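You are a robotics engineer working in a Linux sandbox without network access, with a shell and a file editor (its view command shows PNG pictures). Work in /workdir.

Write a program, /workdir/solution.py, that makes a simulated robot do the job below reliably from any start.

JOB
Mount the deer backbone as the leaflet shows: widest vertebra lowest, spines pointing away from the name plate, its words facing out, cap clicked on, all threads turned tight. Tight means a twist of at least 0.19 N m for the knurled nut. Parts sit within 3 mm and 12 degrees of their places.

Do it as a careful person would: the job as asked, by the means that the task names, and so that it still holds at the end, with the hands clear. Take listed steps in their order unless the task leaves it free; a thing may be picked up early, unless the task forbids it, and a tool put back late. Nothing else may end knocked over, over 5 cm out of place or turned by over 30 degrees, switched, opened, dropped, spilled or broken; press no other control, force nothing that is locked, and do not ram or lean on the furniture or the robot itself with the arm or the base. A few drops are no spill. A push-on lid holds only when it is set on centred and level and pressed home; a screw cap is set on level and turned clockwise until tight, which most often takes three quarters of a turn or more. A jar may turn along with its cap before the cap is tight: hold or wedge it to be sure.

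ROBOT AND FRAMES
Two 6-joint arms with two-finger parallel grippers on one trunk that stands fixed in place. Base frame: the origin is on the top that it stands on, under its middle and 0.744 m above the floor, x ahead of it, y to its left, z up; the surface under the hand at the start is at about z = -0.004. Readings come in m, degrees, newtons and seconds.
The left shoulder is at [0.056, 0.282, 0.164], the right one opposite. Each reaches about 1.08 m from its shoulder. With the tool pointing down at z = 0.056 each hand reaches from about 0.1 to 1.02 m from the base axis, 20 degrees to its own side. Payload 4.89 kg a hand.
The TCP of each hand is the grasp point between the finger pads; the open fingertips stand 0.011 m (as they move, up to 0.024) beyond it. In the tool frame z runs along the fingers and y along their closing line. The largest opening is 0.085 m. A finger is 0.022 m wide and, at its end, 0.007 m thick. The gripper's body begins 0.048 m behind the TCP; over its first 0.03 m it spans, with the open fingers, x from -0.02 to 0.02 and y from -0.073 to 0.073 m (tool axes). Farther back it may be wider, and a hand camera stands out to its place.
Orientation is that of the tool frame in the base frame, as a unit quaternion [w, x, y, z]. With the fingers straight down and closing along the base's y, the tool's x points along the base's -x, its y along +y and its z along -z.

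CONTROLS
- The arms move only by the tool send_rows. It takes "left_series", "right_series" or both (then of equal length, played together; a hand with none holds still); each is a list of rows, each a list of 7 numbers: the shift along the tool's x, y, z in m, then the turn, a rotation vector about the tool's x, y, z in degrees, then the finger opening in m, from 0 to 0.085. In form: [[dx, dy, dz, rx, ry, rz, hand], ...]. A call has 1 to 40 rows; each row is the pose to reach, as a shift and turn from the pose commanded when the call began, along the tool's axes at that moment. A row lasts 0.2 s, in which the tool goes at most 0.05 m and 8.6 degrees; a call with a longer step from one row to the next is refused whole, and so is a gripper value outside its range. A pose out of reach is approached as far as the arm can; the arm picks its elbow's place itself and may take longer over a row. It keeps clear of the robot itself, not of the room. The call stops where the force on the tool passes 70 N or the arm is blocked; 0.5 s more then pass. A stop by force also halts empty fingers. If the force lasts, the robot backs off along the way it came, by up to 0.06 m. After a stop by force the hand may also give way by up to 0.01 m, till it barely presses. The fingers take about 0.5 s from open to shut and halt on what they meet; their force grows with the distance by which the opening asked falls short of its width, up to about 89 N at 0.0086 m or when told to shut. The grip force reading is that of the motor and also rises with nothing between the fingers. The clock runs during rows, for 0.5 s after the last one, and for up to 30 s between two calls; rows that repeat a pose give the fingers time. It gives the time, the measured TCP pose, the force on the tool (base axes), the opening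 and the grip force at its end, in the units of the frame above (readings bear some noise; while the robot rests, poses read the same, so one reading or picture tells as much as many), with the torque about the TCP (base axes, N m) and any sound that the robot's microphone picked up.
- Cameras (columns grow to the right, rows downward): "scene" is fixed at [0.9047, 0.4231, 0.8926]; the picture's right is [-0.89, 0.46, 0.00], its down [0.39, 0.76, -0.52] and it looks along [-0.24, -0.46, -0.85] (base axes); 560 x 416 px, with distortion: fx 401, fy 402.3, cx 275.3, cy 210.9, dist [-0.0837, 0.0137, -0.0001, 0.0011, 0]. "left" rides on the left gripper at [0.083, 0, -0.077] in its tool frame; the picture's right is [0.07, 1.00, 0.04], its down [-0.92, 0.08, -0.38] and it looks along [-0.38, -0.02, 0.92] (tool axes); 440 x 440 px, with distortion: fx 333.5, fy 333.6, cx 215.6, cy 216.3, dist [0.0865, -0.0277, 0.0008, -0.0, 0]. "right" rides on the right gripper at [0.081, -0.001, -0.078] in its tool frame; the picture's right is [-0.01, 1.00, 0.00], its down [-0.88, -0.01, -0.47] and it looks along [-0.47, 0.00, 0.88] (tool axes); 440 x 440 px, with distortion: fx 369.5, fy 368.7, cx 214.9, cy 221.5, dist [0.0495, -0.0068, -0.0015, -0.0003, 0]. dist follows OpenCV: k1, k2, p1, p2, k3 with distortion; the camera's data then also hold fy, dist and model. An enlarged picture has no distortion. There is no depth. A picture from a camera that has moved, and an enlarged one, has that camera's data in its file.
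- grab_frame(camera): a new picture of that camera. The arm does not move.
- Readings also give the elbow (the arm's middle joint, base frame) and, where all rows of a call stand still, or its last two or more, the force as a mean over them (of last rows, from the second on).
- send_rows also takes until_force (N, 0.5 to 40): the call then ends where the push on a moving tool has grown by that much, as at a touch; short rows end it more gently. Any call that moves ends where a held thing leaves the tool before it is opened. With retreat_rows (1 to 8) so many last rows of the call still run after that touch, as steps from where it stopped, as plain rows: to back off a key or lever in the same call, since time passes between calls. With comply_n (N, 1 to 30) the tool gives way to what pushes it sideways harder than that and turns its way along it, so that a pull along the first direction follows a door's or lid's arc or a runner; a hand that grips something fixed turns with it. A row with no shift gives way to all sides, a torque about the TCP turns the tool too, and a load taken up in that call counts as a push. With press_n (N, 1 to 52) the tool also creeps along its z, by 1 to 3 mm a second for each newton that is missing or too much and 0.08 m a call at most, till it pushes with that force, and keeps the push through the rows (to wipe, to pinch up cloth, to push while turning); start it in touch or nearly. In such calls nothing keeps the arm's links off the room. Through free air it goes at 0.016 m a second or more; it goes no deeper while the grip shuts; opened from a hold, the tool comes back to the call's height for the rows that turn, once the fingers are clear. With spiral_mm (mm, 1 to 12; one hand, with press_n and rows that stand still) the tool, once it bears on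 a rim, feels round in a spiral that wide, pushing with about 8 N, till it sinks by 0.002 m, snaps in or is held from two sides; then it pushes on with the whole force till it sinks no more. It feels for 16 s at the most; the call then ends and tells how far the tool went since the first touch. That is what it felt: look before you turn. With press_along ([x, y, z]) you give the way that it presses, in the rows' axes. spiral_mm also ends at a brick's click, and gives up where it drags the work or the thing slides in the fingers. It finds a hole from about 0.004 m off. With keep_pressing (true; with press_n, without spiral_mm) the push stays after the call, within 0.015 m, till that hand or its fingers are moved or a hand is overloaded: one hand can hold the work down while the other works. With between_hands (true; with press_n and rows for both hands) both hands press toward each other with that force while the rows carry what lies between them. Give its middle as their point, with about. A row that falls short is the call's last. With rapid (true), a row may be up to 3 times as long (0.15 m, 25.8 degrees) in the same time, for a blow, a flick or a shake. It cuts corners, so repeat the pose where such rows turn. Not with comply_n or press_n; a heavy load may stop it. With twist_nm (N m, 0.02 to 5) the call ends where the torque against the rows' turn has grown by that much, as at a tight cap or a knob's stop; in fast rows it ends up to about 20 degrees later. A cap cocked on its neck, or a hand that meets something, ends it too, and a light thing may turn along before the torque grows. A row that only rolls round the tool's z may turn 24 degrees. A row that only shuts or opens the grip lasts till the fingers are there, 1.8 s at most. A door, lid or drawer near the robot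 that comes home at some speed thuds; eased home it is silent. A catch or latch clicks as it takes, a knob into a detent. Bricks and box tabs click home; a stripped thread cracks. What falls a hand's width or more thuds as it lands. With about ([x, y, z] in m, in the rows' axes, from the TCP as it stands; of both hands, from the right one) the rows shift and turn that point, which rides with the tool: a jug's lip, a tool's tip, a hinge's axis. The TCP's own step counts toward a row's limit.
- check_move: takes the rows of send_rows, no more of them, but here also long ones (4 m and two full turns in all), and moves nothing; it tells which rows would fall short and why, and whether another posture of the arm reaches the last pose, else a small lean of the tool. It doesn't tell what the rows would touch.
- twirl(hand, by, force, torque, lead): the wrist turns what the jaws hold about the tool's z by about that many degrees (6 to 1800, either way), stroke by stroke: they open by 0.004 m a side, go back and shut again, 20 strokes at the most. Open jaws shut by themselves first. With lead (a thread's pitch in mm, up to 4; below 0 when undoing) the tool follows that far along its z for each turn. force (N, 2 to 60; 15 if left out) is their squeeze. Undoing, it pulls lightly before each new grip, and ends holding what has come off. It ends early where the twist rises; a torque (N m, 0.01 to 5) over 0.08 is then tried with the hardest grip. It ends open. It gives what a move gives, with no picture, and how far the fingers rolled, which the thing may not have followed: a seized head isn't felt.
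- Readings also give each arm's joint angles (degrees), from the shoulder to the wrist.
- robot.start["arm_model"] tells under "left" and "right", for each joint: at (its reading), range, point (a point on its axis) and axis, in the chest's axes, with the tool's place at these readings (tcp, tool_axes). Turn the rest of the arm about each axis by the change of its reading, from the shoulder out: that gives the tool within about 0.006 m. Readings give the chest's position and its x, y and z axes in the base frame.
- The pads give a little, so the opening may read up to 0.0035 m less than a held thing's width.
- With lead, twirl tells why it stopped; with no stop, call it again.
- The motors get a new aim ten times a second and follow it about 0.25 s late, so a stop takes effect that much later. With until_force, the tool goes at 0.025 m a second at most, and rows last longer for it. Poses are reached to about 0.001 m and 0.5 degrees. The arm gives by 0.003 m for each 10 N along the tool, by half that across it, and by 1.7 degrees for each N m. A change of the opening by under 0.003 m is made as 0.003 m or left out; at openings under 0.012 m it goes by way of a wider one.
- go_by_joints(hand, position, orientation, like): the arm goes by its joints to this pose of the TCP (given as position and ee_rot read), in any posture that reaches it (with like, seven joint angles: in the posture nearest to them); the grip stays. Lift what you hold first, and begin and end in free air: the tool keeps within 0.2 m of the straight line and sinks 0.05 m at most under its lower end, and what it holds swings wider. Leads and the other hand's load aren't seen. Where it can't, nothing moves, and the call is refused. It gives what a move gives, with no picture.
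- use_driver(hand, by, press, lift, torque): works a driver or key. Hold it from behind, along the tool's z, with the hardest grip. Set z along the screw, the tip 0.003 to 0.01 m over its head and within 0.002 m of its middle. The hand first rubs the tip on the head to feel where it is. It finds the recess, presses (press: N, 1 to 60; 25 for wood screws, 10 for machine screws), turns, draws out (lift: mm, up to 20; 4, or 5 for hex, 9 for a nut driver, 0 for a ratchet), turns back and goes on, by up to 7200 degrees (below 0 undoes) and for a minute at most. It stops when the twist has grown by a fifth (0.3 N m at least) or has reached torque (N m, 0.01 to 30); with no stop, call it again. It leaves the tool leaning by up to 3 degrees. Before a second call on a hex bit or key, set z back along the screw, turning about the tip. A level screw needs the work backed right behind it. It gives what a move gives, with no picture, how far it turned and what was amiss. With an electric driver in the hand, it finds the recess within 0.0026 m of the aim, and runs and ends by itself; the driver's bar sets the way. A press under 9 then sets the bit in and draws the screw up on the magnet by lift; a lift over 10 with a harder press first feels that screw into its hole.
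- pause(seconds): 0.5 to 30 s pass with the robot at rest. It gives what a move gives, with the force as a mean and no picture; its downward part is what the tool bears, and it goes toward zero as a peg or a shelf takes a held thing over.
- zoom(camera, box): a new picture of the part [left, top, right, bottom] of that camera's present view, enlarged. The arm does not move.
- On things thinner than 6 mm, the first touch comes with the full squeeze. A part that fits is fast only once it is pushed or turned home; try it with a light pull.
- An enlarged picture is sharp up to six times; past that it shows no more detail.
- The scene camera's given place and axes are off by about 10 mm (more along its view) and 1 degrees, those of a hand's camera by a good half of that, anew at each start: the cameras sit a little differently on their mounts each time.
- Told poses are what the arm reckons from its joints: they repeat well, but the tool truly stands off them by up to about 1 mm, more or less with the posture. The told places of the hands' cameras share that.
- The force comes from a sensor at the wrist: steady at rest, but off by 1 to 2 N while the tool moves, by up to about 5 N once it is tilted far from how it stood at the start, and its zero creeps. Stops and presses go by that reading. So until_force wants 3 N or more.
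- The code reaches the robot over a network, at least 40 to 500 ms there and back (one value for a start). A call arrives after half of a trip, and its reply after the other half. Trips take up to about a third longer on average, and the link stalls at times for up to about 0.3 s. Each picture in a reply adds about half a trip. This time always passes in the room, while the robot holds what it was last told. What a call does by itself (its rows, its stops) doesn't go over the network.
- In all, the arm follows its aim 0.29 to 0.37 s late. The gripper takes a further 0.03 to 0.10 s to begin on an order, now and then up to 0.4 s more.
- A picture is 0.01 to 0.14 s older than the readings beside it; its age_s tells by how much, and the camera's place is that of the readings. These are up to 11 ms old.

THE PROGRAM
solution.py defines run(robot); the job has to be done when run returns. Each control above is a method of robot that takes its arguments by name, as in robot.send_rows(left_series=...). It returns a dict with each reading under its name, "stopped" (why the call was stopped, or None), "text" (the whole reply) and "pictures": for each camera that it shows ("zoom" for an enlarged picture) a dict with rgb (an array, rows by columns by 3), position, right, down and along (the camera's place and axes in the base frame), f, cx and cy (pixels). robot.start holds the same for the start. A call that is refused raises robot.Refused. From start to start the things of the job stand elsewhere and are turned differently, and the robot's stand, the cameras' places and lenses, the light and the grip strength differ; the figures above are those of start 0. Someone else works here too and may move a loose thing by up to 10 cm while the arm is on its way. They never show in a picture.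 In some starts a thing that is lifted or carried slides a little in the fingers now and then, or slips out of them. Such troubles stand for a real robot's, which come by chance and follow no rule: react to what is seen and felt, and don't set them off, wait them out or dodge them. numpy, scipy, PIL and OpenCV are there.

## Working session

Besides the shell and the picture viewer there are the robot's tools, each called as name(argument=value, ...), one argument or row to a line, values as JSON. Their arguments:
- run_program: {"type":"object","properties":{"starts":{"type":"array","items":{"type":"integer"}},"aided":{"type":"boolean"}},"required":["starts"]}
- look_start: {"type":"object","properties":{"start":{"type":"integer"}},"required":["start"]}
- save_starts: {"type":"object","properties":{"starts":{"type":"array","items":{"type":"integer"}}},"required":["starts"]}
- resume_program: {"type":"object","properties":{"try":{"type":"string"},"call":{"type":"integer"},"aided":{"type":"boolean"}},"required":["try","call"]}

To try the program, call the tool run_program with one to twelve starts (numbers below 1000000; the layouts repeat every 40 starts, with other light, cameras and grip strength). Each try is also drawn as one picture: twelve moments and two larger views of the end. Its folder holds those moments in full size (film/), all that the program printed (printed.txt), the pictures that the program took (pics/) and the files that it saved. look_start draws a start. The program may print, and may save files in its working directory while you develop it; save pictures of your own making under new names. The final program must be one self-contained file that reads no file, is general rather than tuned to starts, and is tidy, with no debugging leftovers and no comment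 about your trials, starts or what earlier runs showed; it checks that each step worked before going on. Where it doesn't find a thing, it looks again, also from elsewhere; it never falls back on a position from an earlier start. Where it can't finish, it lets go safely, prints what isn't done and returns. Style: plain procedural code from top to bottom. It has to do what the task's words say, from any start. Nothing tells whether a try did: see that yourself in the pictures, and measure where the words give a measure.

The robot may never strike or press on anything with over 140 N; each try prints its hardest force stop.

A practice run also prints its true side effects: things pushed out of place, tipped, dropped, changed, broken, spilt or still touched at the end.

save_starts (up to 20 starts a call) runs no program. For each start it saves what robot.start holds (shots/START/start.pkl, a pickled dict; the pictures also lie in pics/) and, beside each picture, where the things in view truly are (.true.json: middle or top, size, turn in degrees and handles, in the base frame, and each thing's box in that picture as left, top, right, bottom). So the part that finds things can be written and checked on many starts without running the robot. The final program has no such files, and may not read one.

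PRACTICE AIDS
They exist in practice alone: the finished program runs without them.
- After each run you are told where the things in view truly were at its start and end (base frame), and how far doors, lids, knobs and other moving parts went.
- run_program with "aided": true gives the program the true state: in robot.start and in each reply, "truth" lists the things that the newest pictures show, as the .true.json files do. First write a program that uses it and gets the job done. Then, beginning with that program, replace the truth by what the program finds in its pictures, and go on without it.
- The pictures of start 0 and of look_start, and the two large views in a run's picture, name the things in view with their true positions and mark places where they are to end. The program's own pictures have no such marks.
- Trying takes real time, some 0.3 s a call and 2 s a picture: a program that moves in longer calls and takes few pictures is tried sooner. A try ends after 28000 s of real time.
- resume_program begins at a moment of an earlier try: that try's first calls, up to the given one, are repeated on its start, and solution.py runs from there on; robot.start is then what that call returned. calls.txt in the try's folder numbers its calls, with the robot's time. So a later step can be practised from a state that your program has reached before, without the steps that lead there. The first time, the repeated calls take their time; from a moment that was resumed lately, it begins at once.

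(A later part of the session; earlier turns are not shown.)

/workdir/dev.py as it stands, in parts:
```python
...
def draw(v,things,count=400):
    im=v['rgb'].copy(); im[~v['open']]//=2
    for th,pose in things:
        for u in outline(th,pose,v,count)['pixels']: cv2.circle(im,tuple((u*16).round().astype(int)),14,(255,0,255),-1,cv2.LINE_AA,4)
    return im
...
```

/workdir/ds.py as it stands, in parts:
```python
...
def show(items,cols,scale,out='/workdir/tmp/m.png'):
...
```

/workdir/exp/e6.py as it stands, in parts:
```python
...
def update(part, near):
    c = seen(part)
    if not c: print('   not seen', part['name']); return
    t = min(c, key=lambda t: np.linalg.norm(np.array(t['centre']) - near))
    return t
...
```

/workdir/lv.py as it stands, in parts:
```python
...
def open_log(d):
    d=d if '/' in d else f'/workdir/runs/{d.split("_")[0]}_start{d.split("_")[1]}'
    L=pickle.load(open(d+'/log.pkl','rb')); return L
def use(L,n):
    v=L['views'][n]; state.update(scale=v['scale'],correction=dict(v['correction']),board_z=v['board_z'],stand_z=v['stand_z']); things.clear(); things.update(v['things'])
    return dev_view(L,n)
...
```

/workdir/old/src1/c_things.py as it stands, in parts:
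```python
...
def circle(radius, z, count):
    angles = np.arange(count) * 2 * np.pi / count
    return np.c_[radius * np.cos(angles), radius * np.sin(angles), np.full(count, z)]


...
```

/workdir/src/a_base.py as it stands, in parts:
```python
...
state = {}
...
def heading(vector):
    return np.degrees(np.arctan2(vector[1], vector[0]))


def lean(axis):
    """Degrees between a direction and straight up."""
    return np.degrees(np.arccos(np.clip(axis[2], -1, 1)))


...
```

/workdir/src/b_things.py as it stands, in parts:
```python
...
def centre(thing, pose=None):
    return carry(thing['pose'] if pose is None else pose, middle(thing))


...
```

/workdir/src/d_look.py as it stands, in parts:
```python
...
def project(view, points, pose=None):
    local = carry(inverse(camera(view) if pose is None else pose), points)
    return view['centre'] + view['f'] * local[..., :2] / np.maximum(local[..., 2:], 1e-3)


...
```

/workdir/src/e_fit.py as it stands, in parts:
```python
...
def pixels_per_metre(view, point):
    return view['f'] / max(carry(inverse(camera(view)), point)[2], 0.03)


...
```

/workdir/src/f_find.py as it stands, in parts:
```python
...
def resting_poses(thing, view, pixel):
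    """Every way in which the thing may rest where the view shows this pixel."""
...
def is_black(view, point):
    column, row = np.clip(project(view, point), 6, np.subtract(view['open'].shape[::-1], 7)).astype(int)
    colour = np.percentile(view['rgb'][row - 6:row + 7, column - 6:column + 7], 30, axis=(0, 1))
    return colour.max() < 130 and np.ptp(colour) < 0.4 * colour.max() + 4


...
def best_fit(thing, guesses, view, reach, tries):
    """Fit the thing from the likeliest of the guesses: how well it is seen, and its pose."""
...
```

```bash
cd /workdir && export OMP_NUM_THREADS=1; cat lv.py; cat src/f_find.py
```

```text
# usage: lv.py DIR [views...] ; shows logged views with fitted outlines.  exec-able: defines open_log, use
import sys; sys.path.insert(0,'/workdir')
exec(open('/workdir/dev.py').read())
def open_log(d):
    d=d if '/' in d else f'/workdir/runs/{d.split("_")[0]}_start{d.split("_")[1]}'
    L=pickle.load(open(d+'/log.pkl','rb')); return L
def use(L,n):
    v=L['views'][n]; state.update(scale=v['scale'],correction=dict(v['correction']),board_z=v['board_z'],stand_z=v['stand_z']); things.clear(); things.update(v['things'])
    return dev_view(L,n)
def dev_view(L,n):
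    v=L['views'][n]
    if 'rgb' not in v: v['rgb']=cv2.imdecode(v['png'],-1); develop(v)
    return v
def pic(L,n,plain=False):
    v=use(L,n); F=[f for f in L['fits'] if n in f['views']]
    if F and F[-1]['by']=='calibrate': use(L,min(max(F[-1]['views'])+1,len(L['views'])-1))
    if F and F[-1]['by']=='measure_hold': v=dict(v,told=inverse(v['tool'])@v['told'])
    T=[(F[-1]['thing'],F[-1]['pose'])] if F else [(t,t['pose']) for t in L['views'][min(n+1,len(L['views'])-1)]['things'].values() if t['pose'] is not None]
    return (f"{n} {v['tag']}"+(f" {F[-1]['support'][F[-1]['views'].index(n)]:.2f}" if F else ''), v['rgb'] if plain else draw(v,T,150))
if __name__=='__main__':
    L=open_log(sys.argv[1]); ns=[]; plain='p' in sys.argv
    for a in sys.argv[2:]:
        if a=='p': continue
        ns+=list(range(int(a.split('-')[0]),int(a.split('-')[-1])+1)) if a[0].isdigit() else [v['n'] for v in L['views'] if a in v['tag']]
    ns=[n for n in ns if n<len(L['views'])]
    cols=1 if len(ns)==1 else 2 if len(ns) in (2,4) else 3 if len(ns)<7 else 4 if len(ns)<13 else 5
    show([pic(L,n,plain) for n in ns],cols,{1:2,2:1.2,3:1,4:0.8,5:0.65}[cols])
# ---------------------------------------------------------------- finding things in pictures

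def on_level(view, pixels, z):
    """Where the rays through these pixels meet the level z."""
    lens = camera(view)
    rays = np.insert((pixels - view['centre']) / view['f'], 2, 1, -1) @ lens[:3, :3].T
    return lens[:3, 3] + rays * (z - lens[2, 3]) / np.minimum(rays[..., 2:], -0.05)


def matches(thing, guesses, view, reach, grain):
    """Each guess moved along the table to where its edges match the view best, with its score; the best first."""
    found, tinted = [], vivid(view) if thing['kind'] == 'cap' else ivory(view) if thing['kind'] == 'bone' else view
    for guess in guesses:
        edge = outline(thing, guess, view, count=130)
        pixels, score = best_shift(tinted, edge, reach, grain)
        point = centre(thing, guess)
        move = on_level(view, project(view, point) + pixels, point[2]) - point
        found.append((score * np.sqrt(edge['in_view']), shift(*move) @ guess))
    return sorted(found, key=lambda entry: -entry[0])


def patch(view, mask):
    """The view reduced to the outline of the mask's largest patch."""
    mask = cv2.morphologyEx((mask & view['open']).astype(np.uint8), cv2.MORPH_CLOSE, np.ones((3, 3)))
    mask = cv2.morphologyEx(ndimage.binary_fill_holes(mask).astype(np.uint8), cv2.MORPH_OPEN, np.ones((7, 7)))
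    labels, _ = ndimage.label(mask)
    mask = labels == 1 + np.bincount(labels.ravel(), minlength=2)[1:].argmax()
    return dict(view, tones=np.dstack([np.float32(60) * mask] * 3), mask=mask, cache={})


def green_patch(view):
    """The board's patch. Cameras have colour casts, so its green is taken from the greenest tenth of the view."""
    logs = np.log(cv2.GaussianBlur(view['rgb'].astype(np.float32), (0, 0), 0.8) + 4)
    hues = logs[..., 1:2] - logs[..., ::2]
    greenness = cv2.blur(hues, (9, 9)).min(2) * view['open']
    excess = hues - np.median(hues[greenness >= np.percentile(greenness, 90)], 0)
    return patch(view, (excess[..., 0] > -0.22) & (excess.mean(2) > -0.11) & (view['rgb'][..., 1] < 170))


def white_patch(view):
    pale = view['rgb'].min(2)
    return patch(view, pale > 0.7 * np.percentile(pale, 98))


def find_board(views):
    """The board's pose: where it covers the most green and the least else in the views. None if it isn't there."""
    board, views, guesses = things['board'], [green_patch(view) for view in views], []
    grid = np.dstack(np.meshgrid(*[np.arange(-0.8, 0.8, 0.01)] * 2, 0))
    for yaw in range(0, 180, 3):
        places = carry(upright([0.5, 0, state['board_z']], yaw), grid)
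        votes = [cv2.remap(np.float32(2 * view['mask'] - 1) * view['open'], np.float32(project(view, places)), None, cv2.INTER_NEAREST)
                 for view in views]
        cover = cv2.blur(np.mean(votes, 0), (size(board)[:2] / 0.01).astype(int), borderType=cv2.BORDER_CONSTANT)
        guesses.append((cover.max(), upright(places.reshape(-1, 3)[cover.argmax()], yaw)))
    cover, pose = max(guesses, key=lambda guess: guess[0])
    if cover < 0.3:
        return None
    for reach, scale_doubt in ((0, 0.03), (0.02, 0.02), (0, 0.01)):
        pose, support = fit(board, pose, views, (0.05, 0.05, 0, 0, 0, 3), reach, scale_doubt=scale_doubt)
    state['scale'] = np.clip(state['scale'], 0.94, 1.06)
    return pose if support.max() > 0.4 else None


def find_leaflet(views, near=None):
    """The leaflet's pose, from the white in the views; None if it isn't there. It faces the board from the robot's side."""
    leaflet, board, views = things['leaflet'], things['board']['pose'], [white_patch(view) for view in views]
    if near is None:
        near = board @ turn(EZ, 180 * (board[0, 1] > 0)) @ shift(y=size(things['board'])[1] / 2 + 0.06)
    near = upright([*near[:2, 3], state['board_z'] - BOARD_THICKNESS], heading(near[:3, 0]))
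    guesses = [near @ shift(x, y) @ turn(EZ, yaw)
               for x in np.arange(-0.2, 0.21, 0.04) for y in (-0.04, 0, 0.04) for yaw in range(-16, 17, 4)]
    found = [fit(leaflet, pose, views, (0.03, 0.03, 0, 0, 0, 5), 0.03)
             for view in views for _, pose in matches(leaflet, guesses, view, 0.03, 7 * MM)[:3]]
    pose, support = max(found, key=lambda entry: entry[1].sum())
    return pose if support.max() > 0.5 else None


def unexplained(view, but):
    """The mask of what the view shows besides the robot and the known things, but for those named and the slate's top."""
    mask, back, stand = np.ones(view['open'].shape, np.uint8), inverse(camera(view)), things['stand']
    for thing in sorted(placed(*but), key=lambda thing: thing is not stand):
        for number, solid in enumerate(shape_of(thing)['solids']):
            paint(mask, view, carry(thing['pose'], solid * scale_of(thing)), 0)
            if thing is stand and number == 0:
                paint(mask, view, carry(stand['pose'], rectangle(*size(stand)[:2] - 6 * MM, SLATE_TOP)), 1)
    for *point, radius in np.vstack([obstacles(*things)] + [link_cloud(hand, tool(hand)) for hand in HANDS]):
        if carry(back, point)[2] > radius:
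            pixel, reach = project(view, point).astype(int), int(radius * pixels_per_metre(view, point))
            cv2.circle(mask, pixel, reach, 0, cv2.FILLED)
    return ndimage.minimum_filter(mask * view['open'], 9, mode='constant') > 0


def spots(view, mask):
    """Pixels at which the view shows something small on or near the board, the most striking first."""
    blur = 6 * MM * pixels_per_metre(view, on_level(view, view['centre'], state['board_z']))
    dx, dy = gradients(vivid(view)['tones'], 1.0)
    weights = mask / np.sqrt((dx * dx + dy * dy).sum(2) + 25)
    xx, xy, yy = (cv2.GaussianBlur((a * b).sum(2) * weights, (0, 0), blur) for a, b in ((dx, dx), (dx, dy), (dy, dy)))
    corners = (xx + yy) / 2 - np.hypot((xx - yy) / 2, xy)
    peaks = mask & (corners == ndimage.maximum_filter(corners, int(4 * blur))) & (corners > 2.5 * np.median(corners[mask]))
    pixels = np.argwhere(peaks)[:, ::-1]
    astray = np.maximum(beyond('board', on_level(view, pixels, state['board_z'])) + 0.01, 0)
    order = np.argsort(-corners[peaks] / (1 + astray / 0.03))
    return pixels[order][astray[order] < 0.14]


# The ways in which each kind may rest: turned about its x and then about its y by so many degrees.
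RESTS = {'stand': [(0, 0)], 'holder': [(0, 0)], 'disc': [(0, 0), (20, 0)], 'cap': [(90, 0), (70, 0), (110, 0), (0, 0)],
         'nut': [(0, 0), (18, 0), (36, 0), (54, 0), (72, 0), (90, 0), (180, 0)], 'plate': [(0, 0), (90, 0), (-90, 0)],
         'bone': [(0, 0), (90, 7), (90, -7), (-90, 45), (-90, -45), (-90, 63), (-90, -63),
                  *ring(20, 0, 6)[:, :2], *ring(38, 0, 12)[:, :2]]}
ROUND = ('disc', 'nut', 'cap')
SEEN = 0.5
RECOGNISED = {'stand': 0.35, 'bone': 0.45, 'disc': 0.6, 'nut': 0.5, 'cap': 0.5, 'plate': 0.5, 'holder': 0.62}


def resting_poses(thing, view, pixel):
    """Every way in which the thing may rest where the view shows this pixel."""
    kind, poses = thing['kind'], []
    step = {'stand': 4, 'holder': 6, 'plate': 6, 'bone': 10, 'cap': 15}.get(kind, 30)
    for about_x, about_y in RESTS[kind]:
        rest = turn(EY, about_y) @ turn(EX, about_x) @ shift(*-middle(thing))
        rise = -cloud_of(thing, rest)[:, 2].min()
        point = on_level(view, pixel, state['board_z'] + min(rise, 0.03))
        floor = ground(point) + 0.005 * (kind == 'disc')
        point = np.r_[on_level(view, pixel, floor + min(rise, 0.03))[:2], floor + rise]
        poses += [upright(point, yaw) @ rest for yaw in range(0, 360 if about_x % 180 or kind not in ROUND else 1, step)]
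    return poses


def neighbours(thing, point):
    """The things that may hide this one at this point, with their poses."""
    return [(other, other['pose']) for other in placed('leaflet')
            if other is not thing and np.linalg.norm((centre(other) - point)[:2]) < 0.06 + max(size(other)[:2]) / 2]


def plate_face(view, pose, x, z):
    """The view's tones at these places on the plate's face, given in mm."""
    pixels = project(view, carry(pose, np.dstack([x, np.full_like(x, -1.5), z]) * MM * state['scale']))
    return cv2.remap(view['tones'], pixels.astype(np.float32), None, cv2.INTER_LINEAR, borderMode=cv2.BORDER_REPLICATE)


def legibility(view, pose):
    """How well the plate's face at this pose shows its two lines of words, dark and full of strokes; from -1 to 1."""
    if unit(camera(view)[:3, 3] - pose[:3, 3]) @ pose[:3, 1] > -0.2:
        return -1.0
    x, z = np.meshgrid(np.arange(-24, 24, 0.25), np.arange(11.5, 27, 0.25))
    dark = -plate_face(view, pose, x, z)[..., 0]
    strokes = np.abs(ndimage.gaussian_filter(dark, (2, 1.5), order=(0, 1)))
    words = (np.abs(x) < 11.4) & (z > 21) | (np.abs(x) < 18) & (np.abs(z - 14.4) < 2.2)
    bands = [unit((ndimage.gaussian_filter(image, (3, 8)) - ndimage.gaussian_filter(image, 14)).ravel())
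             for image in (dark, strokes, 1.0 * words)]
    return min(bands[0] @ bands[2], bands[1] @ bands[2])


def is_blank(view, pose):
    """Whether the plate at this pose shows as a patch of one colour, which differs from that around it."""
    x, z = np.meshgrid(np.arange(-38.0, 38), np.arange(-8.0, 42))
    face, outside = plate_face(view, pose, x, z), np.maximum(np.abs(x) - 29.2, np.abs(z - 15.7) - 15.7)
    oddness = np.linalg.norm(face - np.median(face[outside < -3], 0), axis=2)
    return np.percentile(oddness[outside < -3], 80) < 0.5 * np.percentile(oddness[outside > 3], 30)


def read_plate(plate, view, pose, support):
    """Which way round the plate is, by its words, and how well it is seen. If it lies and shows none, it is face down."""
    twins = [twin for twin in [pose] + [turned_over(plate, pose, axis) for axis in (EX, EY, EZ)] if twin[2, 2] > -0.7]
    clearness, readable = max(((legibility(view, twin), twin) for twin in twins), key=lambda entry: entry[0])
    if clearness < 0.4 and abs(pose[2, 1]) > 0.9 and is_blank(view, pose):
        return max(twins, key=lambda twin: twin[2, 1]), 0.85 * support
    return readable, (support + 2 * clearness) / 3


def is_black(view, point):
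    column, row = np.clip(project(view, point), 6, np.subtract(view['open'].shape[::-1], 7)).astype(int)
    colour = np.percentile(view['rgb'][row - 6:row + 7, column - 6:column + 7], 30, axis=(0, 1))
    return colour.max() < 130 and np.ptp(colour) < 0.4 * colour.max() + 4


def settle(thing, guess, views, reach=0.0):
    """Fit a thing that rests on the table. It is taken to be level unless a lean fits clearly better."""
    kind, others = thing['kind'], neighbours(thing, centre(thing, guess))
    if kind == 'plate' and lean(guess[:3, 2]) < 45:
        others.append((things['holder'], guess))
    if kind == 'stand':
        others += riders(guess)
    rise, tip = (0.001, 0) if kind in ('stand', 'holder') else (0.002, 2) if kind == 'plate' else (0.005, 9)
    pose, support = fit(thing, guess, views, (0.01, 0.01, rise, tip, tip, 8), reach, others)
    up, point = max(np.vstack([pose[:3, :3].T, -pose[:3, :3].T]), key=lambda axis: axis[2]), centre(thing, pose)
    if tip and lean(up) < 14:
        level = shift(*point) @ turn(unit(cross(up, EZ)), lean(up)) @ shift(*-point) @ pose
        level, level_support = fit(thing, level, views, (0.003, 0.003, rise, 0, 0, 8), 0.0, others)
        if lean(up) < 3 or is_flat_plate(thing, pose) or level_support.mean() > support.mean() - 0.03:
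            pose, support = level, level_support
    faint_edges = kind == 'nut' and is_upside_down(thing, pose) or kind == 'bone' and abs(pose[2, 2]) < 0.95
    return pose, support + faint_edges * np.minimum(0.35 * support, 0.12)


def either_way_up(part, views):
    """Fit a part as it is thought to lie, or turned over if the last view, a slanting one, shows that clearly better."""
    fits = [settle(part, part['pose'], views, 0.004)]
    if part['kind'] in ('bone', 'nut'):
        fits.append(settle(part, turned_over(part, fits[0][0]), views, 0.004))
    return fits[-1] if fits[-1][1][-1] > fits[0][1][-1] + 0.02 else fits[0]


def is_upside_down(thing, pose):
    return pose[2, 1] > 0.9 if thing['kind'] == 'plate' else lean(pose[:3, 2]) > 130


def is_flat_plate(thing, pose):
    return thing['kind'] == 'plate' and abs(pose[2, 1]) > 0.995


def is_askew(pose):
    return 5 < lean(pose[:3, 2]) % 90 < 85


def best_fit(thing, guesses, view, reach, tries):
    """Fit the thing from the likeliest of the guesses: how well it is seen, and its pose."""
    found, ranked = [], [guess for _, guess in matches(thing, guesses, view, reach, 2.2 * shape_of(thing)['grain'])]
    level = [number for number, guess in enumerate(ranked) if not is_askew(guess)]
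    for number in {*range(tries), *level[:1]}:
        pose, support = settle(thing, ranked[number], [view], 0.003)
        support -= 0.03 * is_askew(pose)
        if thing['kind'] == 'plate':
            pose, support = read_plate(thing, view, pose, support)
        if thing['kind'] == 'cap' and not is_black(view, centre(thing, pose)):
            support /= 2
        in_view = outline(thing, pose, view, others=neighbours(thing, centre(thing, pose)))['in_view']
        found.append((support[0] * min(1, 1.5 * in_view), pose))
    return max(found, key=lambda entry: entry[0])


def recognise(kinds, view, pixel):
    """What the view may show near this pixel. For each guess: how well it is seen, its kind and rank, its pose."""
    found, missing = [], [thing['rank'] for thing in things.values() if thing['kind'] == 'bone' and thing['pose'] is None]
    for kind in kinds:
        model = {'kind': kind, 'rank': missing[0] if len(missing) == 1 else 3}
        reach = min(0.04, max(size(model)) / 2 + 0.009)
        score, pose = best_fit(model, resting_poses(model, view, pixel), view, reach, 8 if kind in ('plate', 'cap') else 3)
        found.append((score, model, pose))
        if kind == 'bone' and score > 0.2:
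            top = pose @ shift(z=size(model)[2])
            leans = [np.eye(4)] + [turn(axis, 9) for axis in ring(1, 0, 8)]
            for rank in range(6):
                bone = {'kind': kind, 'rank': rank}
                score, pose = best_fit(bone, [top @ tipped @ shift(z=-size(bone)[2]) for tipped in leans], view, 0.004, 2)
                found.append((score, bone, pose))
    return found
```

View /workdir/runs/044_start78/film.png

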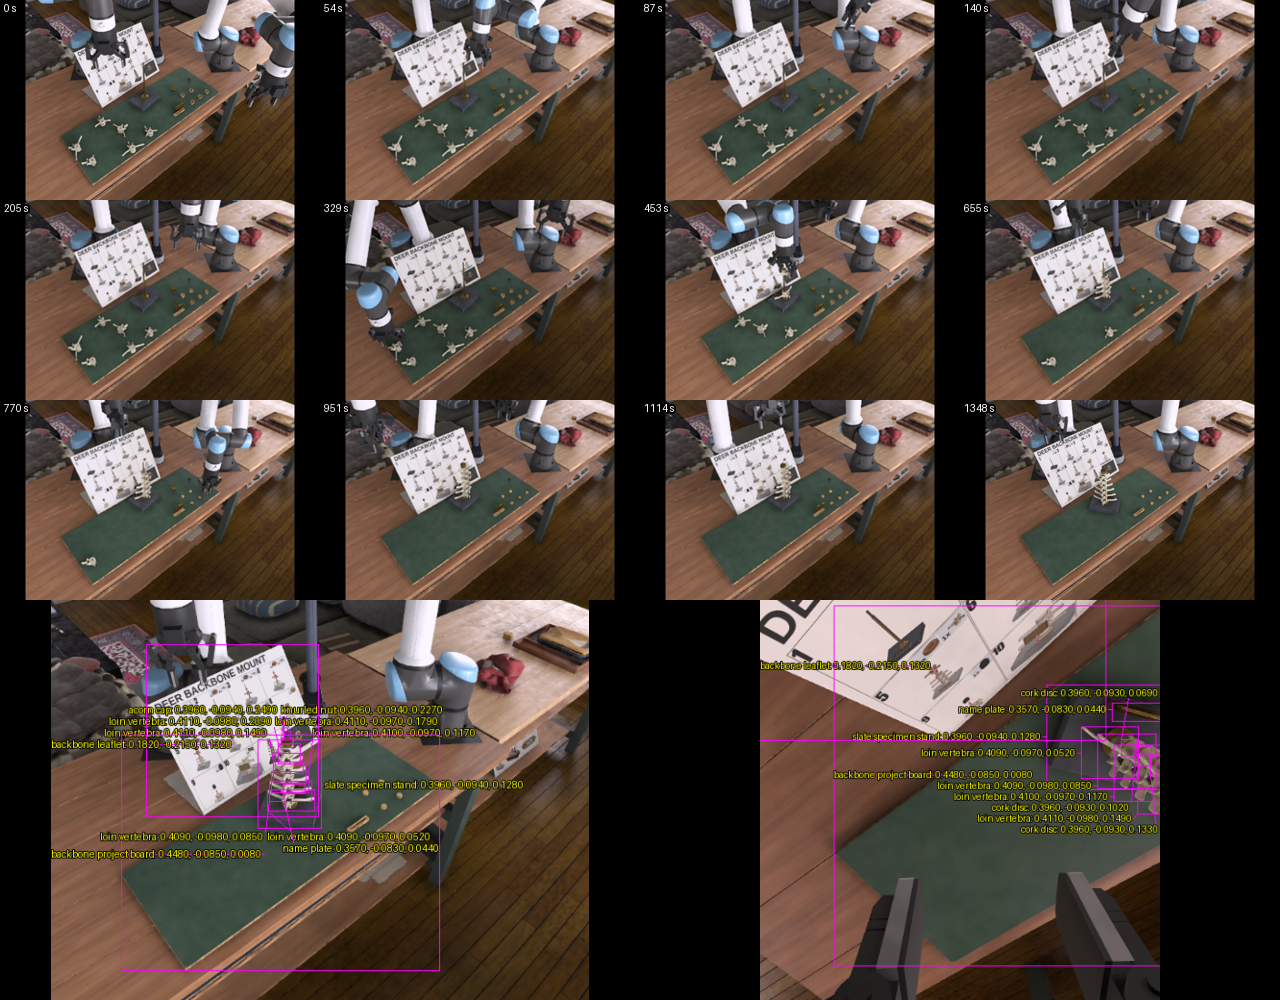

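```bash
cd /workdir && export OMP_NUM_THREADS=1; cat > tmp/c112.py <<'EOF'
exec(open('/workdir/lv.py').read().split("if __name__")[0])
L=open_log(sys.argv[1]); P=np.array([0.138,0.317,0.0]); ims=[]
for v in L['views']:
    state.update(correction=v['correction'])
    u=project(v,P)
    if (u>5).all() and (u<435).all():
        v=use(L,v['n']); im=v['rgb'].copy(); cv2.circle(im,u.astype(int),int(0.025*pixels_per_metre(v,P)),(255,0,255),1)
        ims.append((f"{v['n']} {v['hand']} {v['tag']}",im))
print(len(ims),[i[0] for i in ims])
show(ims[:20],5,0.62)
EOF
python tmp/c112.py 044_112
```

```text
18 ['0 left survey/overview', '1 right survey/overview', '4 left survey/calibrate', '19 left survey/search', '29 left search/scan', '30 left search/scan', '31 left search/scan', '61 left survey/search', '63 left search/scan', '66 left search/scan', '68 left survey/search', '73 left search/scan', '75 left survey/search', '77 left search/scan', '80 left search/scan', '82 left survey/search', '84 left search/scan', '87 left search/scan']
```

View /workdir/tmp/m.png

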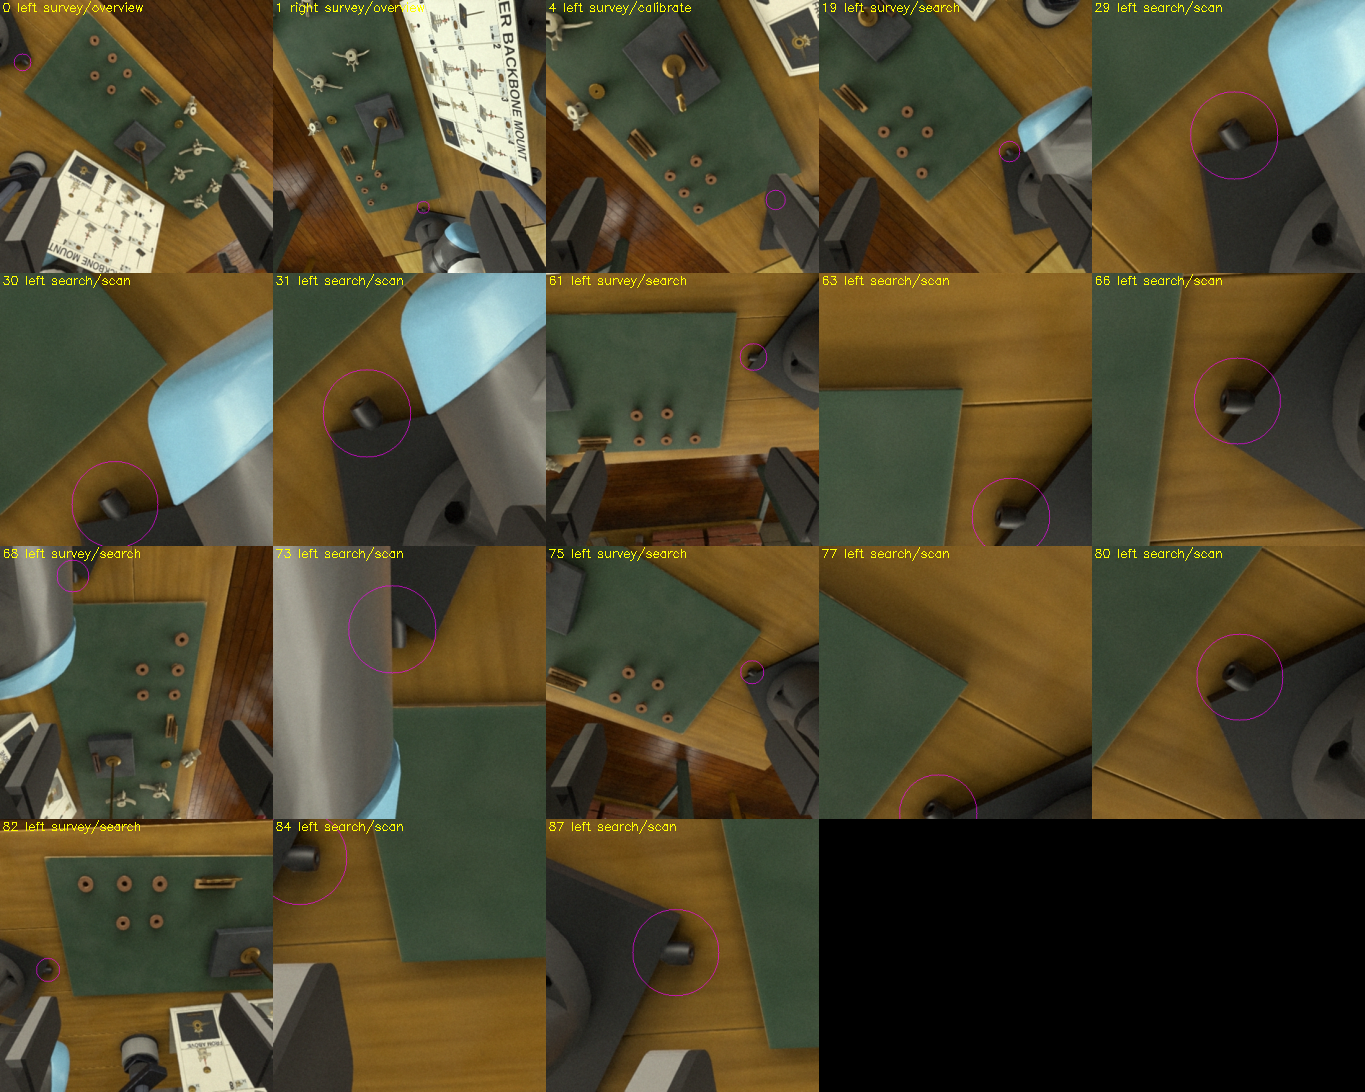

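```bash
cd /workdir && export OMP_NUM_THREADS=1; cat src/e_fit.py; cat > tmp/c112b.py <<'EOF'
exec(open('/workdir/lv.py').read().split("if __name__")[0])
L=open_log('044_112'); P=np.array([0.138,0.317,0.0]); ims=[]
for n in (29,31,66,80,87):
    v=use(L,n); m=dict(kind='cap',rank=3); px=np.array([220.,220.])
    r=best_fit(m,resting_poses(m,v,project(v,P)),v,0.018,8)
    c,rw=project(v,centre(m,r[1])).astype(int)
    print(n,round(r[0],2),(centre(m,r[1])*1000).round(),round(lean(r[1][:3,2])),round(heading(r[1][:3,2])),is_black(v,centre(m,r[1])),np.percentile(v['rgb'][rw-6:rw+7,c-6:c+7],30,axis=(0,1)))
    ims.append((str(n),draw(v,[(m,r[1])],80)[rw-70:rw+70,c-70:c+70]))
show(ims,5,2)
EOF
python tmp/c112b.py; grep -A1 "recognise.*view\(29\|31\|66\|80\|87\) " runs/044_start112/log.txt | cut -c1-330
```

```text
# ---------------------------------------------------------------- fitting shapes to pictures

CAMERA_DOUBT = np.r_[np.full(3, 7 * MM), np.full(3, np.radians(0.8))]
VIEW_DOUBT = {True: 0.3 * MM, False: 6 * MM}  # how far views may disagree, by whether their camera is calibrated


def hidden_by(thing, points, eye):
    """Which points the thing's solids hide from the eye, all in the thing's frame."""
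    form, scale = shape_of(thing), scale_of(thing)
    normals, offsets = form['planes'][:, :3].astype(np.float32), form['planes'][:, 3] * scale + 0.1 * MM
    here = points.astype(np.float32) @ normals.T + offsets.astype(np.float32)
    change = (normals @ eye + offsets).astype(np.float32) - here
    crossing = -here / np.where(change == 0, 1e-9, change)
    enters = np.maximum.reduceat(np.where(change < 0, crossing, 0), form['firsts'], axis=1)
    leaves = np.minimum.reduceat(np.where(change >= 0, crossing, 1), form['firsts'], axis=1)
    return (np.maximum(enters, 0) < leaves).any(1)


def outline(thing, pose, view, count=260, others=()):
    """Points on the edges that the thing would show in this view, with their pixels and the edges' normals there."""
    form, scale = shape_of(thing), scale_of(thing)
    eye = carry(inverse(pose), camera(view)[:3, 3])
    facing = (form['planes'] @ np.r_[eye / scale, 1] > 0)[form['sides']]
    edges = [form['edges'][(facing[:, 0] != facing[:, 1]) | (facing[:, 0] & form['creases'])]]
    lifts = [np.zeros((len(edges[0]), 3))]
    for loop, normal, depth in form['marks']:
        if unit(eye - loop[0, 0] * scale) @ normal > (0.6 if depth else 0.2):
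            edges.append(loop)
            lifts.append(np.tile(normal * depth, (len(loop), 1)))
    first_mark, edges, lifts = len(edges[0]), np.concatenate(edges) * scale, np.concatenate(lifts)
    along = edges[:, 1] - edges[:, 0]
    ends = np.r_[0, np.cumsum(np.linalg.norm(unit(edges[:, 1] - eye) - unit(edges[:, 0] - eye), axis=1))]
    rows, columns = view['open'].shape
    step = min(ends[-1] / count, 4 * rows / count / view['f'])
    share, index = np.modf(np.interp(np.arange(step / 2, ends[-1], step), ends, np.arange(len(ends))))
    index = index.astype(int)
    local = edges[index, 0] + share[:, None] * along[index]
    points = carry(pose, local)
    pixels = project(view, points)
    shown = ((pixels > 2) & (pixels < [columns - 3, rows - 3])).all(1)
    shown[shown] = view['open'][tuple(pixels[shown, ::-1].astype(int).T)]
    in_view = shown.mean()
    shown[shown] = (index[shown] < first_mark) | ~view['glare'][tuple(pixels[shown, ::-1].astype(int).T)]
    shown[shown] = ~hidden_by(thing, (local + lifts[index])[shown], eye)
    unhidden = max(1, shown.sum())
    for other, place in others:
        back = inverse(place)
        shown[shown] = ~hidden_by(other, carry(back, points[shown]), carry(back @ pose, eye))
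    tangents = unit(project(view, carry(pose, local + 1e-4 * unit(along[index]))[shown]) - pixels[shown])
    return {'points': points[shown], 'pixels': pixels[shown], 'normals': tangents[:, ::-1] * [1, -1],
            'marks': index[shown] >= first_mark, 'in_view': in_view * shown.sum() / unhidden}


def pixels_per_metre(view, point):
    return view['f'] / max(carry(inverse(camera(view)), point)[2], 0.03)


def gradients(image, blur):
    image = cv2.GaussianBlur(image.astype(np.float32), (0, 0), blur)
    return cv2.Sobel(image, -1, 1, 0, scale=1 / 8), cv2.Sobel(image, -1, 0, 1, scale=1 / 8)


def edge_maps(view, shrink):
    """For each of twelve directions, how clearly the shrunk picture shows an edge across it."""
    cache = view['cache']
    if shrink not in cache:
        dx, dy = gradients(cv2.resize(view['tones'], None, fx=1 / shrink, fy=1 / shrink, interpolation=cv2.INTER_AREA), 0.7)
        xx, xy, yy = (dx * dx).sum(2), (dx * dy).sum(2), (dy * dy).sum(2)
        floor = 1.2 * np.sqrt(np.percentile(xx + yy, 35))
        across = [np.sqrt(np.maximum(xx * np.cos(a) ** 2 + xy * np.sin(2 * a) + yy * np.sin(a) ** 2, 0))
                  for a in np.arange(12, dtype=np.float32) * np.float32(np.pi / 12)]
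        clear = [np.maximum(across[k] - 1.5 * across[k - 6] - floor, 0) for k in range(12)]
        heed = cv2.resize(view['heed'], xx.shape[::-1], interpolation=cv2.INTER_AREA) if 'heed' in view else 1
        cache[shrink] = np.array([cv2.GaussianBlur(heed * edge / (edge + 4 + floor), (0, 0), 0.7) for edge in clear])
    return cache[shrink]


def best_shift(view, edge, reach, grain):
    """The shift in pixels, by up to reach metres, that lays these edges best on the picture, and how well."""
    if len(edge['points']) < 12:
        return np.zeros(2), 0.0
    density = pixels_per_metre(view, edge['points'].mean(0))
    shrink = int(np.clip(round(grain * density), 1, 8))
    span = int(np.clip(reach * density / shrink, 2, 90))
    cache = view['cache']
    if (shrink, span) not in cache:
        padded = np.pad(edge_maps(view, shrink), ((0, 0), (span, span + 1), (span, span + 1)), constant_values=0.05)
        cache[shrink, span] = sliding_window_view(padded, (2 * span + 1, 2 * span + 1), (1, 2))
    columns, rows = ((edge['pixels'] + 0.5) / shrink).astype(int).T
    directions = np.round(np.arctan2(edge['normals'][:, 1], edge['normals'][:, 0]) * 12 / np.pi).astype(int) % 12
    scores = cache[shrink, span][directions, rows, columns].mean(0)
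    row, column = np.unravel_index(scores.argmax(), scores.shape)
    return shrink * (np.array([column, row]) - span), scores.max()


def edge_offsets(view, pixels, normals, spread):
    """How far along each normal the picture shows the likeliest edge, and how clear that edge is (0 to 1)."""
    cache = view['cache']
    if 'slopes' not in cache:
        cache['slopes'] = gradients(view['tones'], 1.1)
        cache['noise'] = np.percentile(np.linalg.norm(cache['slopes'][0], axis=2), 40)
    steps = np.arange(-int(2.5 * spread) - 2, int(2.5 * spread) + 3)
    tangents = normals[:, ::-1] * [1, -1]
    spots = pixels[:, None] + steps[:, None] * normals[:, None]
    dx, dy = (sum(cv2.remap(slope, (spots + side * tangents[:, None]).astype(np.float32), None, cv2.INTER_LINEAR)
                  for side in (-2, 0, 2)) / 3 for slope in cache['slopes'])
    across, along = (np.linalg.norm(dx * way[:, None, :1] + dy * way[:, None, 1:], axis=2) for way in (normals, tangents))
    strength = np.maximum(across - 1.5 * along - 1.3 * cache['noise'], 0)[:, 1:-1]
    before, here, after = across[:, :-2], across[:, 1:-1], across[:, 2:]
    clear = np.where((here > before) & (here >= after), strength / (strength + 0.5 + cache['noise']), 0)
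    places = steps[1:-1] + np.clip(0.5 * (before - after) / np.minimum(before - 2 * here + after, -1e-6), -0.5, 0.5)
    best = np.arange(len(pixels)), (clear * np.exp(-0.5 * (places / spread) ** 2)).argmax(1)
    return places[best], clear[best]


def backing(edge, weights):
    """How well an outline is seen, from 0 to 1. The worst of its sides, directions and marks counts for half."""
    offsets = edge['pixels'] - edge['pixels'].mean(0)
    main = np.linalg.eigh(edge['normals'].T @ edge['normals'])[1]
    groups = [*(offsets @ main > 0).T, np.abs(edge['normals'] @ main[:, 0]) > 0.7, edge['marks']]
    return (weights.mean() + min(weights[side].mean() for group in groups for side in (group, ~group) if side.sum() > 4)) / 2


def fit(thing, guess, views, doubt, reach=0.0, others=(), calibrate=(), scale_doubt=0.0):
    """Lay the thing's shape on the views. Gives its pose and, for each view, the share of its edges that are seen.

    doubt is how far the guess may be off: along x, y and z in m, then about x, y and z in degrees. With reach, each
    view is first searched that far round the guess. The cameras named in calibrate and the kit's scale are corrected too.
    """
    grain, views = shape_of(thing)['grain'], [vivid(view) if thing['kind'] == 'cap' else view for view in views]
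    doubts = np.r_[doubt[:3], np.radians(doubt[3:]), scale_doubt,
                   np.concatenate([CAMERA_DOUBT * (hand in calibrate) for hand in HANDS]),
                   np.repeat([VIEW_DOUBT[view['hand'] in [*state['stand_z'], *calibrate]] for view in views], 2) * (len(views) > 1)]
    pose, moved = guess.copy(), np.zeros(len(doubts))
    for spread in ([None] if reach else []) + [2.2 * grain, 1.6 * grain, 1.1 * grain, 0.8 * grain, 0.6 * grain, 0.5 * grain, 0.5 * grain]:
        pivot = carry(pose, middle(thing))
        matrices, misses, support = [np.eye(len(doubts))], [-moved], []
        for number, view in enumerate(views):
            edge = outline(thing, pose, view, others=others)
            if len(edge['points']) < 12:
                support.append(0.0)
                continue
            lens, normals = camera(view), edge['normals']
            first = next(k for k, earlier in enumerate(views) if np.allclose(earlier['told'], view['told'], atol=3e-4))
            own = slice(19 + 2 * first, 21 + 2 * first)
            local = carry(inverse(lens), edge['points'])
            density = view['f'] / local[:, 2]
            if spread is None:
                offsets, weights = normals @ best_shift(view, edge, reach, grain)[0], np.ones(len(normals))
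            else:
                pixels = edge['pixels'] + density[:, None] * (moved * doubts)[own]
                width = np.clip(spread * np.median(density), 1.2, 16)
                offsets, clear = edge_offsets(view, pixels, normals, width)
                weights = clear * np.exp(-0.5 * (offsets / width) ** 2)
                support.append(backing(edge, weights))
            pull = np.c_[normals, -(normals * local[:, :2]).sum(1) / local[:, 2]]
            world = pull @ lens[:3, :3].T
            matrix = np.zeros((len(normals), len(doubts)))
            matrix[:, :7] = np.c_[world, np.cross(edge['points'] - pivot, world),
                                  (world * (edge['points'] - pose[:3, 3])).sum(1)]
            column = 7 + 6 * HANDS.index(view['hand'])
            matrix[:, column:column + 6] = -np.c_[pull, np.cross(local, pull)]
            matrix[:, own] = normals
            trust = np.sqrt(weights) / np.maximum(grain, 1.5 / density)
            matrices.append(matrix * doubts * trust[:, None])
            misses.append(offsets / density * trust)
        matrix, miss = np.vstack(matrices), np.concatenate(misses)
        change = np.linalg.solve(matrix.T @ matrix, matrix.T @ miss)
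        moved += change
        change *= doubts
        pose = shift(*(pivot + change[:3])) @ turn(change[3:6], np.degrees(1)) @ shift(*-pivot) @ pose
        state['scale'] *= 1 + change[6]
        for hand, part in zip(HANDS, (change[7:13], change[13:19])):
            state['correction'][hand] = state['correction'][hand] @ shift(*part[:3]) @ turn(part[3:], np.degrees(1))
    return pose, np.array(support)


29 0.49 [137. 319.  -1.] 88 116 True [41. 40. 36.]
31 0.51 [136. 319.  -4.] 90 116 True [40. 39. 35.]
66 0.47 [138. 322.  -8.] 90 117 True [26. 24. 19.]
80 0.5 [137. 326. -12.] 90 114 True [27. 26. 21.]
87 0.47 [132. 317.  -7.] 90 116 True [54.  53.4 48. ]
   64.5 c53        recognise [bone disc nut cap ..] view29 [219.4094, 215.5056]
   64.5 c53          = recognise [[0.0955 bone3 <96.9 299.6 6.0 y122.1 l90.0>] [0.1235 disc3 <143.7 319.4 1.7 y-62.0 l23.6>] [0.0980 nut3 <150.0 313.7 6.6 y-61.2 l90.0>] [0.4563 cap3 <140.2 311.1 -4.2 y-154.2 l90.0>] ..] cpu 2.5
--
   64.5 c55        recognise [bone disc nut cap ..] view31 [219.3474, 215.8786]
   64.5 c55          = recognise [[0.1097 bone3 <82.6 313.6 21.1 y-68.0 l88.6>] [0.0809 disc3 <136.8 319.8 0.2 y59.4 l23.6>] [0.0820 nut3 <89.6 316.4 5.1 y31.7 l90.0>] [0.1649 cap3 <106.7 316.0 3.8 y101.4 l108.2>] ..] cpu 2.3
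--
  197.7 c98        recognise [bone disc nut cap ..] view66 [221.4328, 218.4666]
  197.7 c98          = recognise [[0.0845 bone3 <130.2 299.0 23.5 y-1.4 l90.1>] [0.1439 disc3 <148.0 329.4 -6.1 y-31.5 l0.0>] [0.1491 nut3 <121.9 319.5 1.5 y179.9 l61.1>] [0.4797 cap3 <143.5 315.2 -11.3 y-145.3 l59.8>] ..] cpu 2.1
--
  242.5 c116       recognise [bone disc nut cap ..] view80 [221.7721, 217.0462]
  242.5 c116         = recognise [[0.1054 bone3 <166.3 318.5 8.3 y-89.9 l90.0>] [0.1369 disc3 <147.5 330.0 -6.0 y0.1 l0.0>] [0.1642 nut3 <163.7 331.8 5.2 y-89.5 l90.0>] [0.4981 cap3 <140.3 318.1 -11.6 y-155.9 l90.0>] ..] cpu 2.3
--
  268.5 c126       recognise [bone disc nut cap ..] view87 [220.0732, 216.5707]
  268.5 c126         = recognise [[0.0712 bone3 <84.1 319.4 24.1 y-178.0 l91.4>] [0.1409 disc3 <141.1 320.1 -2.5 y-25.3 l16.2>] [0.1044 nut3 <148.3 322.5 4.1 y-64.3 l50.7>] [0.4706 cap3 <135.7 309.3 -6.9 y-153.8 l90.0>] ..] cpu 2.2
```

View /workdir/tmp/m.png

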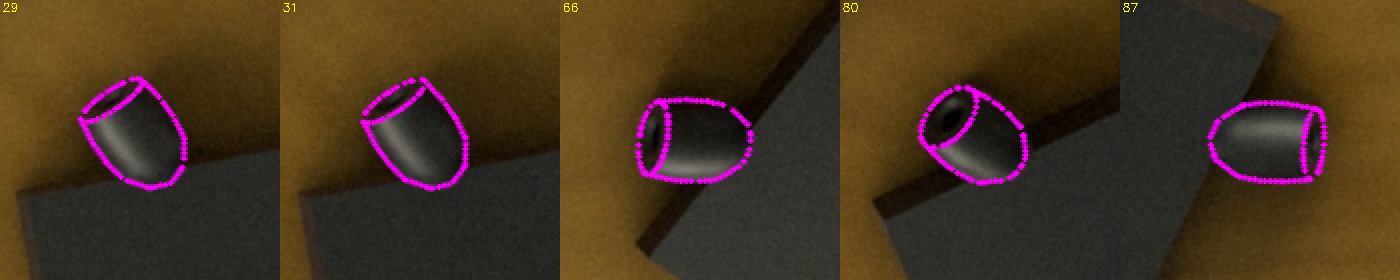

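```bash
cd /workdir && grep -o "\[0\.[0-9]* cap3 <[^>]*>" runs/044_start112/log.txt | sort -r | head -16; echo; grep -o "\[0\.[0-9]* cap3 <[^>]*>" runs/040_start72/log.txt | sort -r | head -5; grep -A75 -m1 "try_mounting cap" runs/040_start72/log.txt | grep "fit \|TROUBLE\|= make_plan" | cut -c1-250; for k in disc3 nut3; do grep -o "\[0\.[0-9]* $k <[^>]*>" runs/044_start112/log.txt | sort -r | head -12; done
```

```text
[0.4981 cap3 <140.3 318.1 -11.6 y-155.9 l90.0>
[0.4797 cap3 <143.5 315.2 -11.3 y-145.3 l59.8>
[0.4706 cap3 <135.7 309.3 -6.9 y-153.8 l90.0>
[0.4563 cap3 <140.2 311.1 -4.2 y-154.2 l90.0>
[0.3499 cap3 <872.7 -254.9 1.8 y27.9 l75.5>
[0.3388 cap3 <106.0 245.7 11.9 y28.1 l103.1>
[0.3326 cap3 <101.8 231.7 7.9 y122.6 l85.2>
[0.3286 cap3 <102.7 242.9 11.1 y30.4 l107.1>
[0.3246 cap3 <347.4 387.3 12.6 y-59.2 l106.9>
[0.3114 cap3 <512.4 -423.2 12.4 y121.6 l107.0>
[0.3096 cap3 <345.3 389.8 11.7 y-59.0 l111.1>
[0.3021 cap3 <159.8 330.9 0.7 y-89.5 l86.4>
[0.2996 cap3 <342.4 389.9 13.6 y35.8 l108.7>
[0.2892 cap3 <753.9 -281.9 11.0 y-151.6 l102.8>
[0.2684 cap3 <507.3 -418.6 11.7 y121.4 l97.9>
[0.2658 cap3 <754.4 -284.8 10.1 y-150.6 l90.0>

[0.7241 cap3 <194.8 202.3 8.5 y179.8 l90.0>
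[0.6781 cap3 <139.7 311.7 -5.5 y-154.3 l63.2>
[0.6520 cap3 <142.5 309.7 0.4 y-153.0 l90.0>
[0.5804 cap3 <141.1 310.8 0.5 y-153.4 l90.0>
[0.4624 cap3 <559.8 59.3 3.7 y50.6 l90.0>
  908.7 c511     = make_plan {cost=11.6348 hand=left grasp={pose=<0.0 20.2 0.3 y90.0 l50.0> width=0.0141 gap=0.0271 cost=4.9500 final=False} rest=<192.1 202.2 9.6 y180.0 l90.0>} cpu 4.3
  918.8 c514       fit board [187] <429.0 -18.2 2.5 y121.9 l0.0> -> <432.6 -18.4 2.5 y121.9 l0.0> [0.97]
  918.8 c514       fit board [187] <429.0 -18.2 2.5 y121.9 l0.0> -> <433.2 -17.9 2.5 y122.0 l0.0> [0.98]
  918.8 c514       fit board [187] <429.0 -18.2 2.5 y121.9 l0.0> -> <433.3 -17.9 2.5 y122.0 l0.0> [0.98]
  918.8 c514     fit cap [186] <142.7 309.5 0.5 y-153.4 l90.0> -> <142.5 309.6 1.6 y-153.2 l91.2> [0.66]
  918.8 c514     fit cap [186] <142.5 309.6 1.4 y-153.1 l90.0> -> <142.5 309.7 0.5 y-153.1 l90.0> [0.65]
  918.8 c514     = make_plan {cost=11.7533 hand=left grasp={pose=<0.0 20.2 0.3 y90.0 l50.0> width=0.0141 gap=0.0271 cost=4.9500 final=False} rest=<195.7 202.1 9.6 y180.0 l90.0>} cpu 4.8
  926.0 c516     fit cap [186, 188] <142.5 309.7 0.4 y-153.0 l90.0> -> <142.6 309.4 1.5 y-153.1 l91.3> [0.66 0.68]
  926.0 c516     fit cap [186, 188] <142.6 309.4 1.3 y-153.1 l90.0> -> <142.6 309.5 0.6 y-153.1 l90.0> [0.65 0.66]
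  931.6 c520       fit cap [189] <-13.8 0.1 16.4 y-90.2 l50.0> -> <-14.4 -0.2 16.7 y-90.0 l49.9> [0.67]
  931.6 c520       fit cap [189] <-14.4 -0.2 16.7 y-90.0 l49.9> -> <-14.5 -0.1 16.7 y-89.9 l50.0> [0.67]
  936.5 c524       fit cap [190] <-14.5 0.0 16.7 y-90.2 l50.0> -> <-13.5 -0.1 16.2 y-90.6 l50.4> [0.79]
  936.5 c524       fit cap [190] <-13.5 -0.1 16.2 y-90.6 l50.4> -> <-13.5 -0.1 16.1 y-90.6 l50.3> [0.79]
  945.2 c528     = make_plan {cost=2.7700 hand=right grasp={pose=<0.0 20.7 15.7 y90.0 l110.0> width=0.0141 gap=0.0271 cost=1.9000 final=True} spin=260} cpu 0.4
  953.1 c531     fit cap [191] <194.8 202.1 9.6 y180.0 l90.0> -> <194.8 202.3 8.6 y179.8 l90.0> [0.72]
  953.1 c531     fit cap [191] <194.8 202.3 8.6 y179.8 l90.0> -> <194.8 202.3 8.5 y179.8 l90.0> [0.72]
  953.1 c531     = make_plan {cost=2.2702 hand=right grasp={pose=<0.0 20.7 15.7 y90.0 l110.0> width=0.0141 gap=0.0271 cost=1.9000 final=True} spin=260} cpu 0.3
[0.6542 disc3 <350.0 186.4 10.2 y0.2 l9.0>
[0.6512 disc3 <378.9 271.6 6.8 y-1.6 l13.6>
[0.6417 disc3 <315.3 237.2 10.6 y-31.3 l0.0>
[0.6171 disc3 <410.0 220.3 4.4 y1.1 l15.1>
[0.6124 disc3 <345.6 326.1 5.5 y-0.6 l15.0>
[0.2771 disc3 <464.5 110.4 14.3 y88.9 l25.6>
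[0.2189 disc3 <711.7 3.0 3.7 y122.3 l21.6>
[0.1952 disc3 <524.7 24.9 21.7 y2.0 l18.6>
[0.1883 disc3 <472.2 115.6 5.6 y178.4 l15.9>
[0.1713 disc3 <467.7 115.2 10.0 y119.0 l23.6>
[0.1448 disc3 <448.0 164.3 12.4 y-58.3 l21.9>
[0.1439 disc3 <148.0 329.4 -6.1 y-31.5 l0.0>
[0.6205 nut3 <529.2 24.8 4.5 y-59.5 l15.7>
[0.3122 nut3 <661.1 -338.3 7.1 y31.7 l86.3>
[0.3058 nut3 <833.5 -280.9 -1.3 y121.7 l44.3>
[0.3023 nut3 <451.1 162.2 13.5 y-58.3 l82.2>
[0.2932 nut3 <834.6 -280.3 -1.5 y120.6 l40.4>
[0.2826 nut3 <381.8 273.0 -20.6 y62.0 l0.0>
[0.2580 nut3 <472.8 127.2 14.6 y-59.8 l81.5>
[0.2512 nut3 <497.2 213.7 -1.2 y121.5 l42.8>
[0.2503 nut3 <347.6 329.8 -23.6 y-28.5 l0.0>
[0.2500 nut3 <639.0 2.8 -2.9 y121.4 l42.8>
[0.2465 nut3 <459.4 119.1 10.4 y121.3 l51.4>
[0.2442 nut3 <460.2 110.3 17.8 y122.6 l90.0>
```

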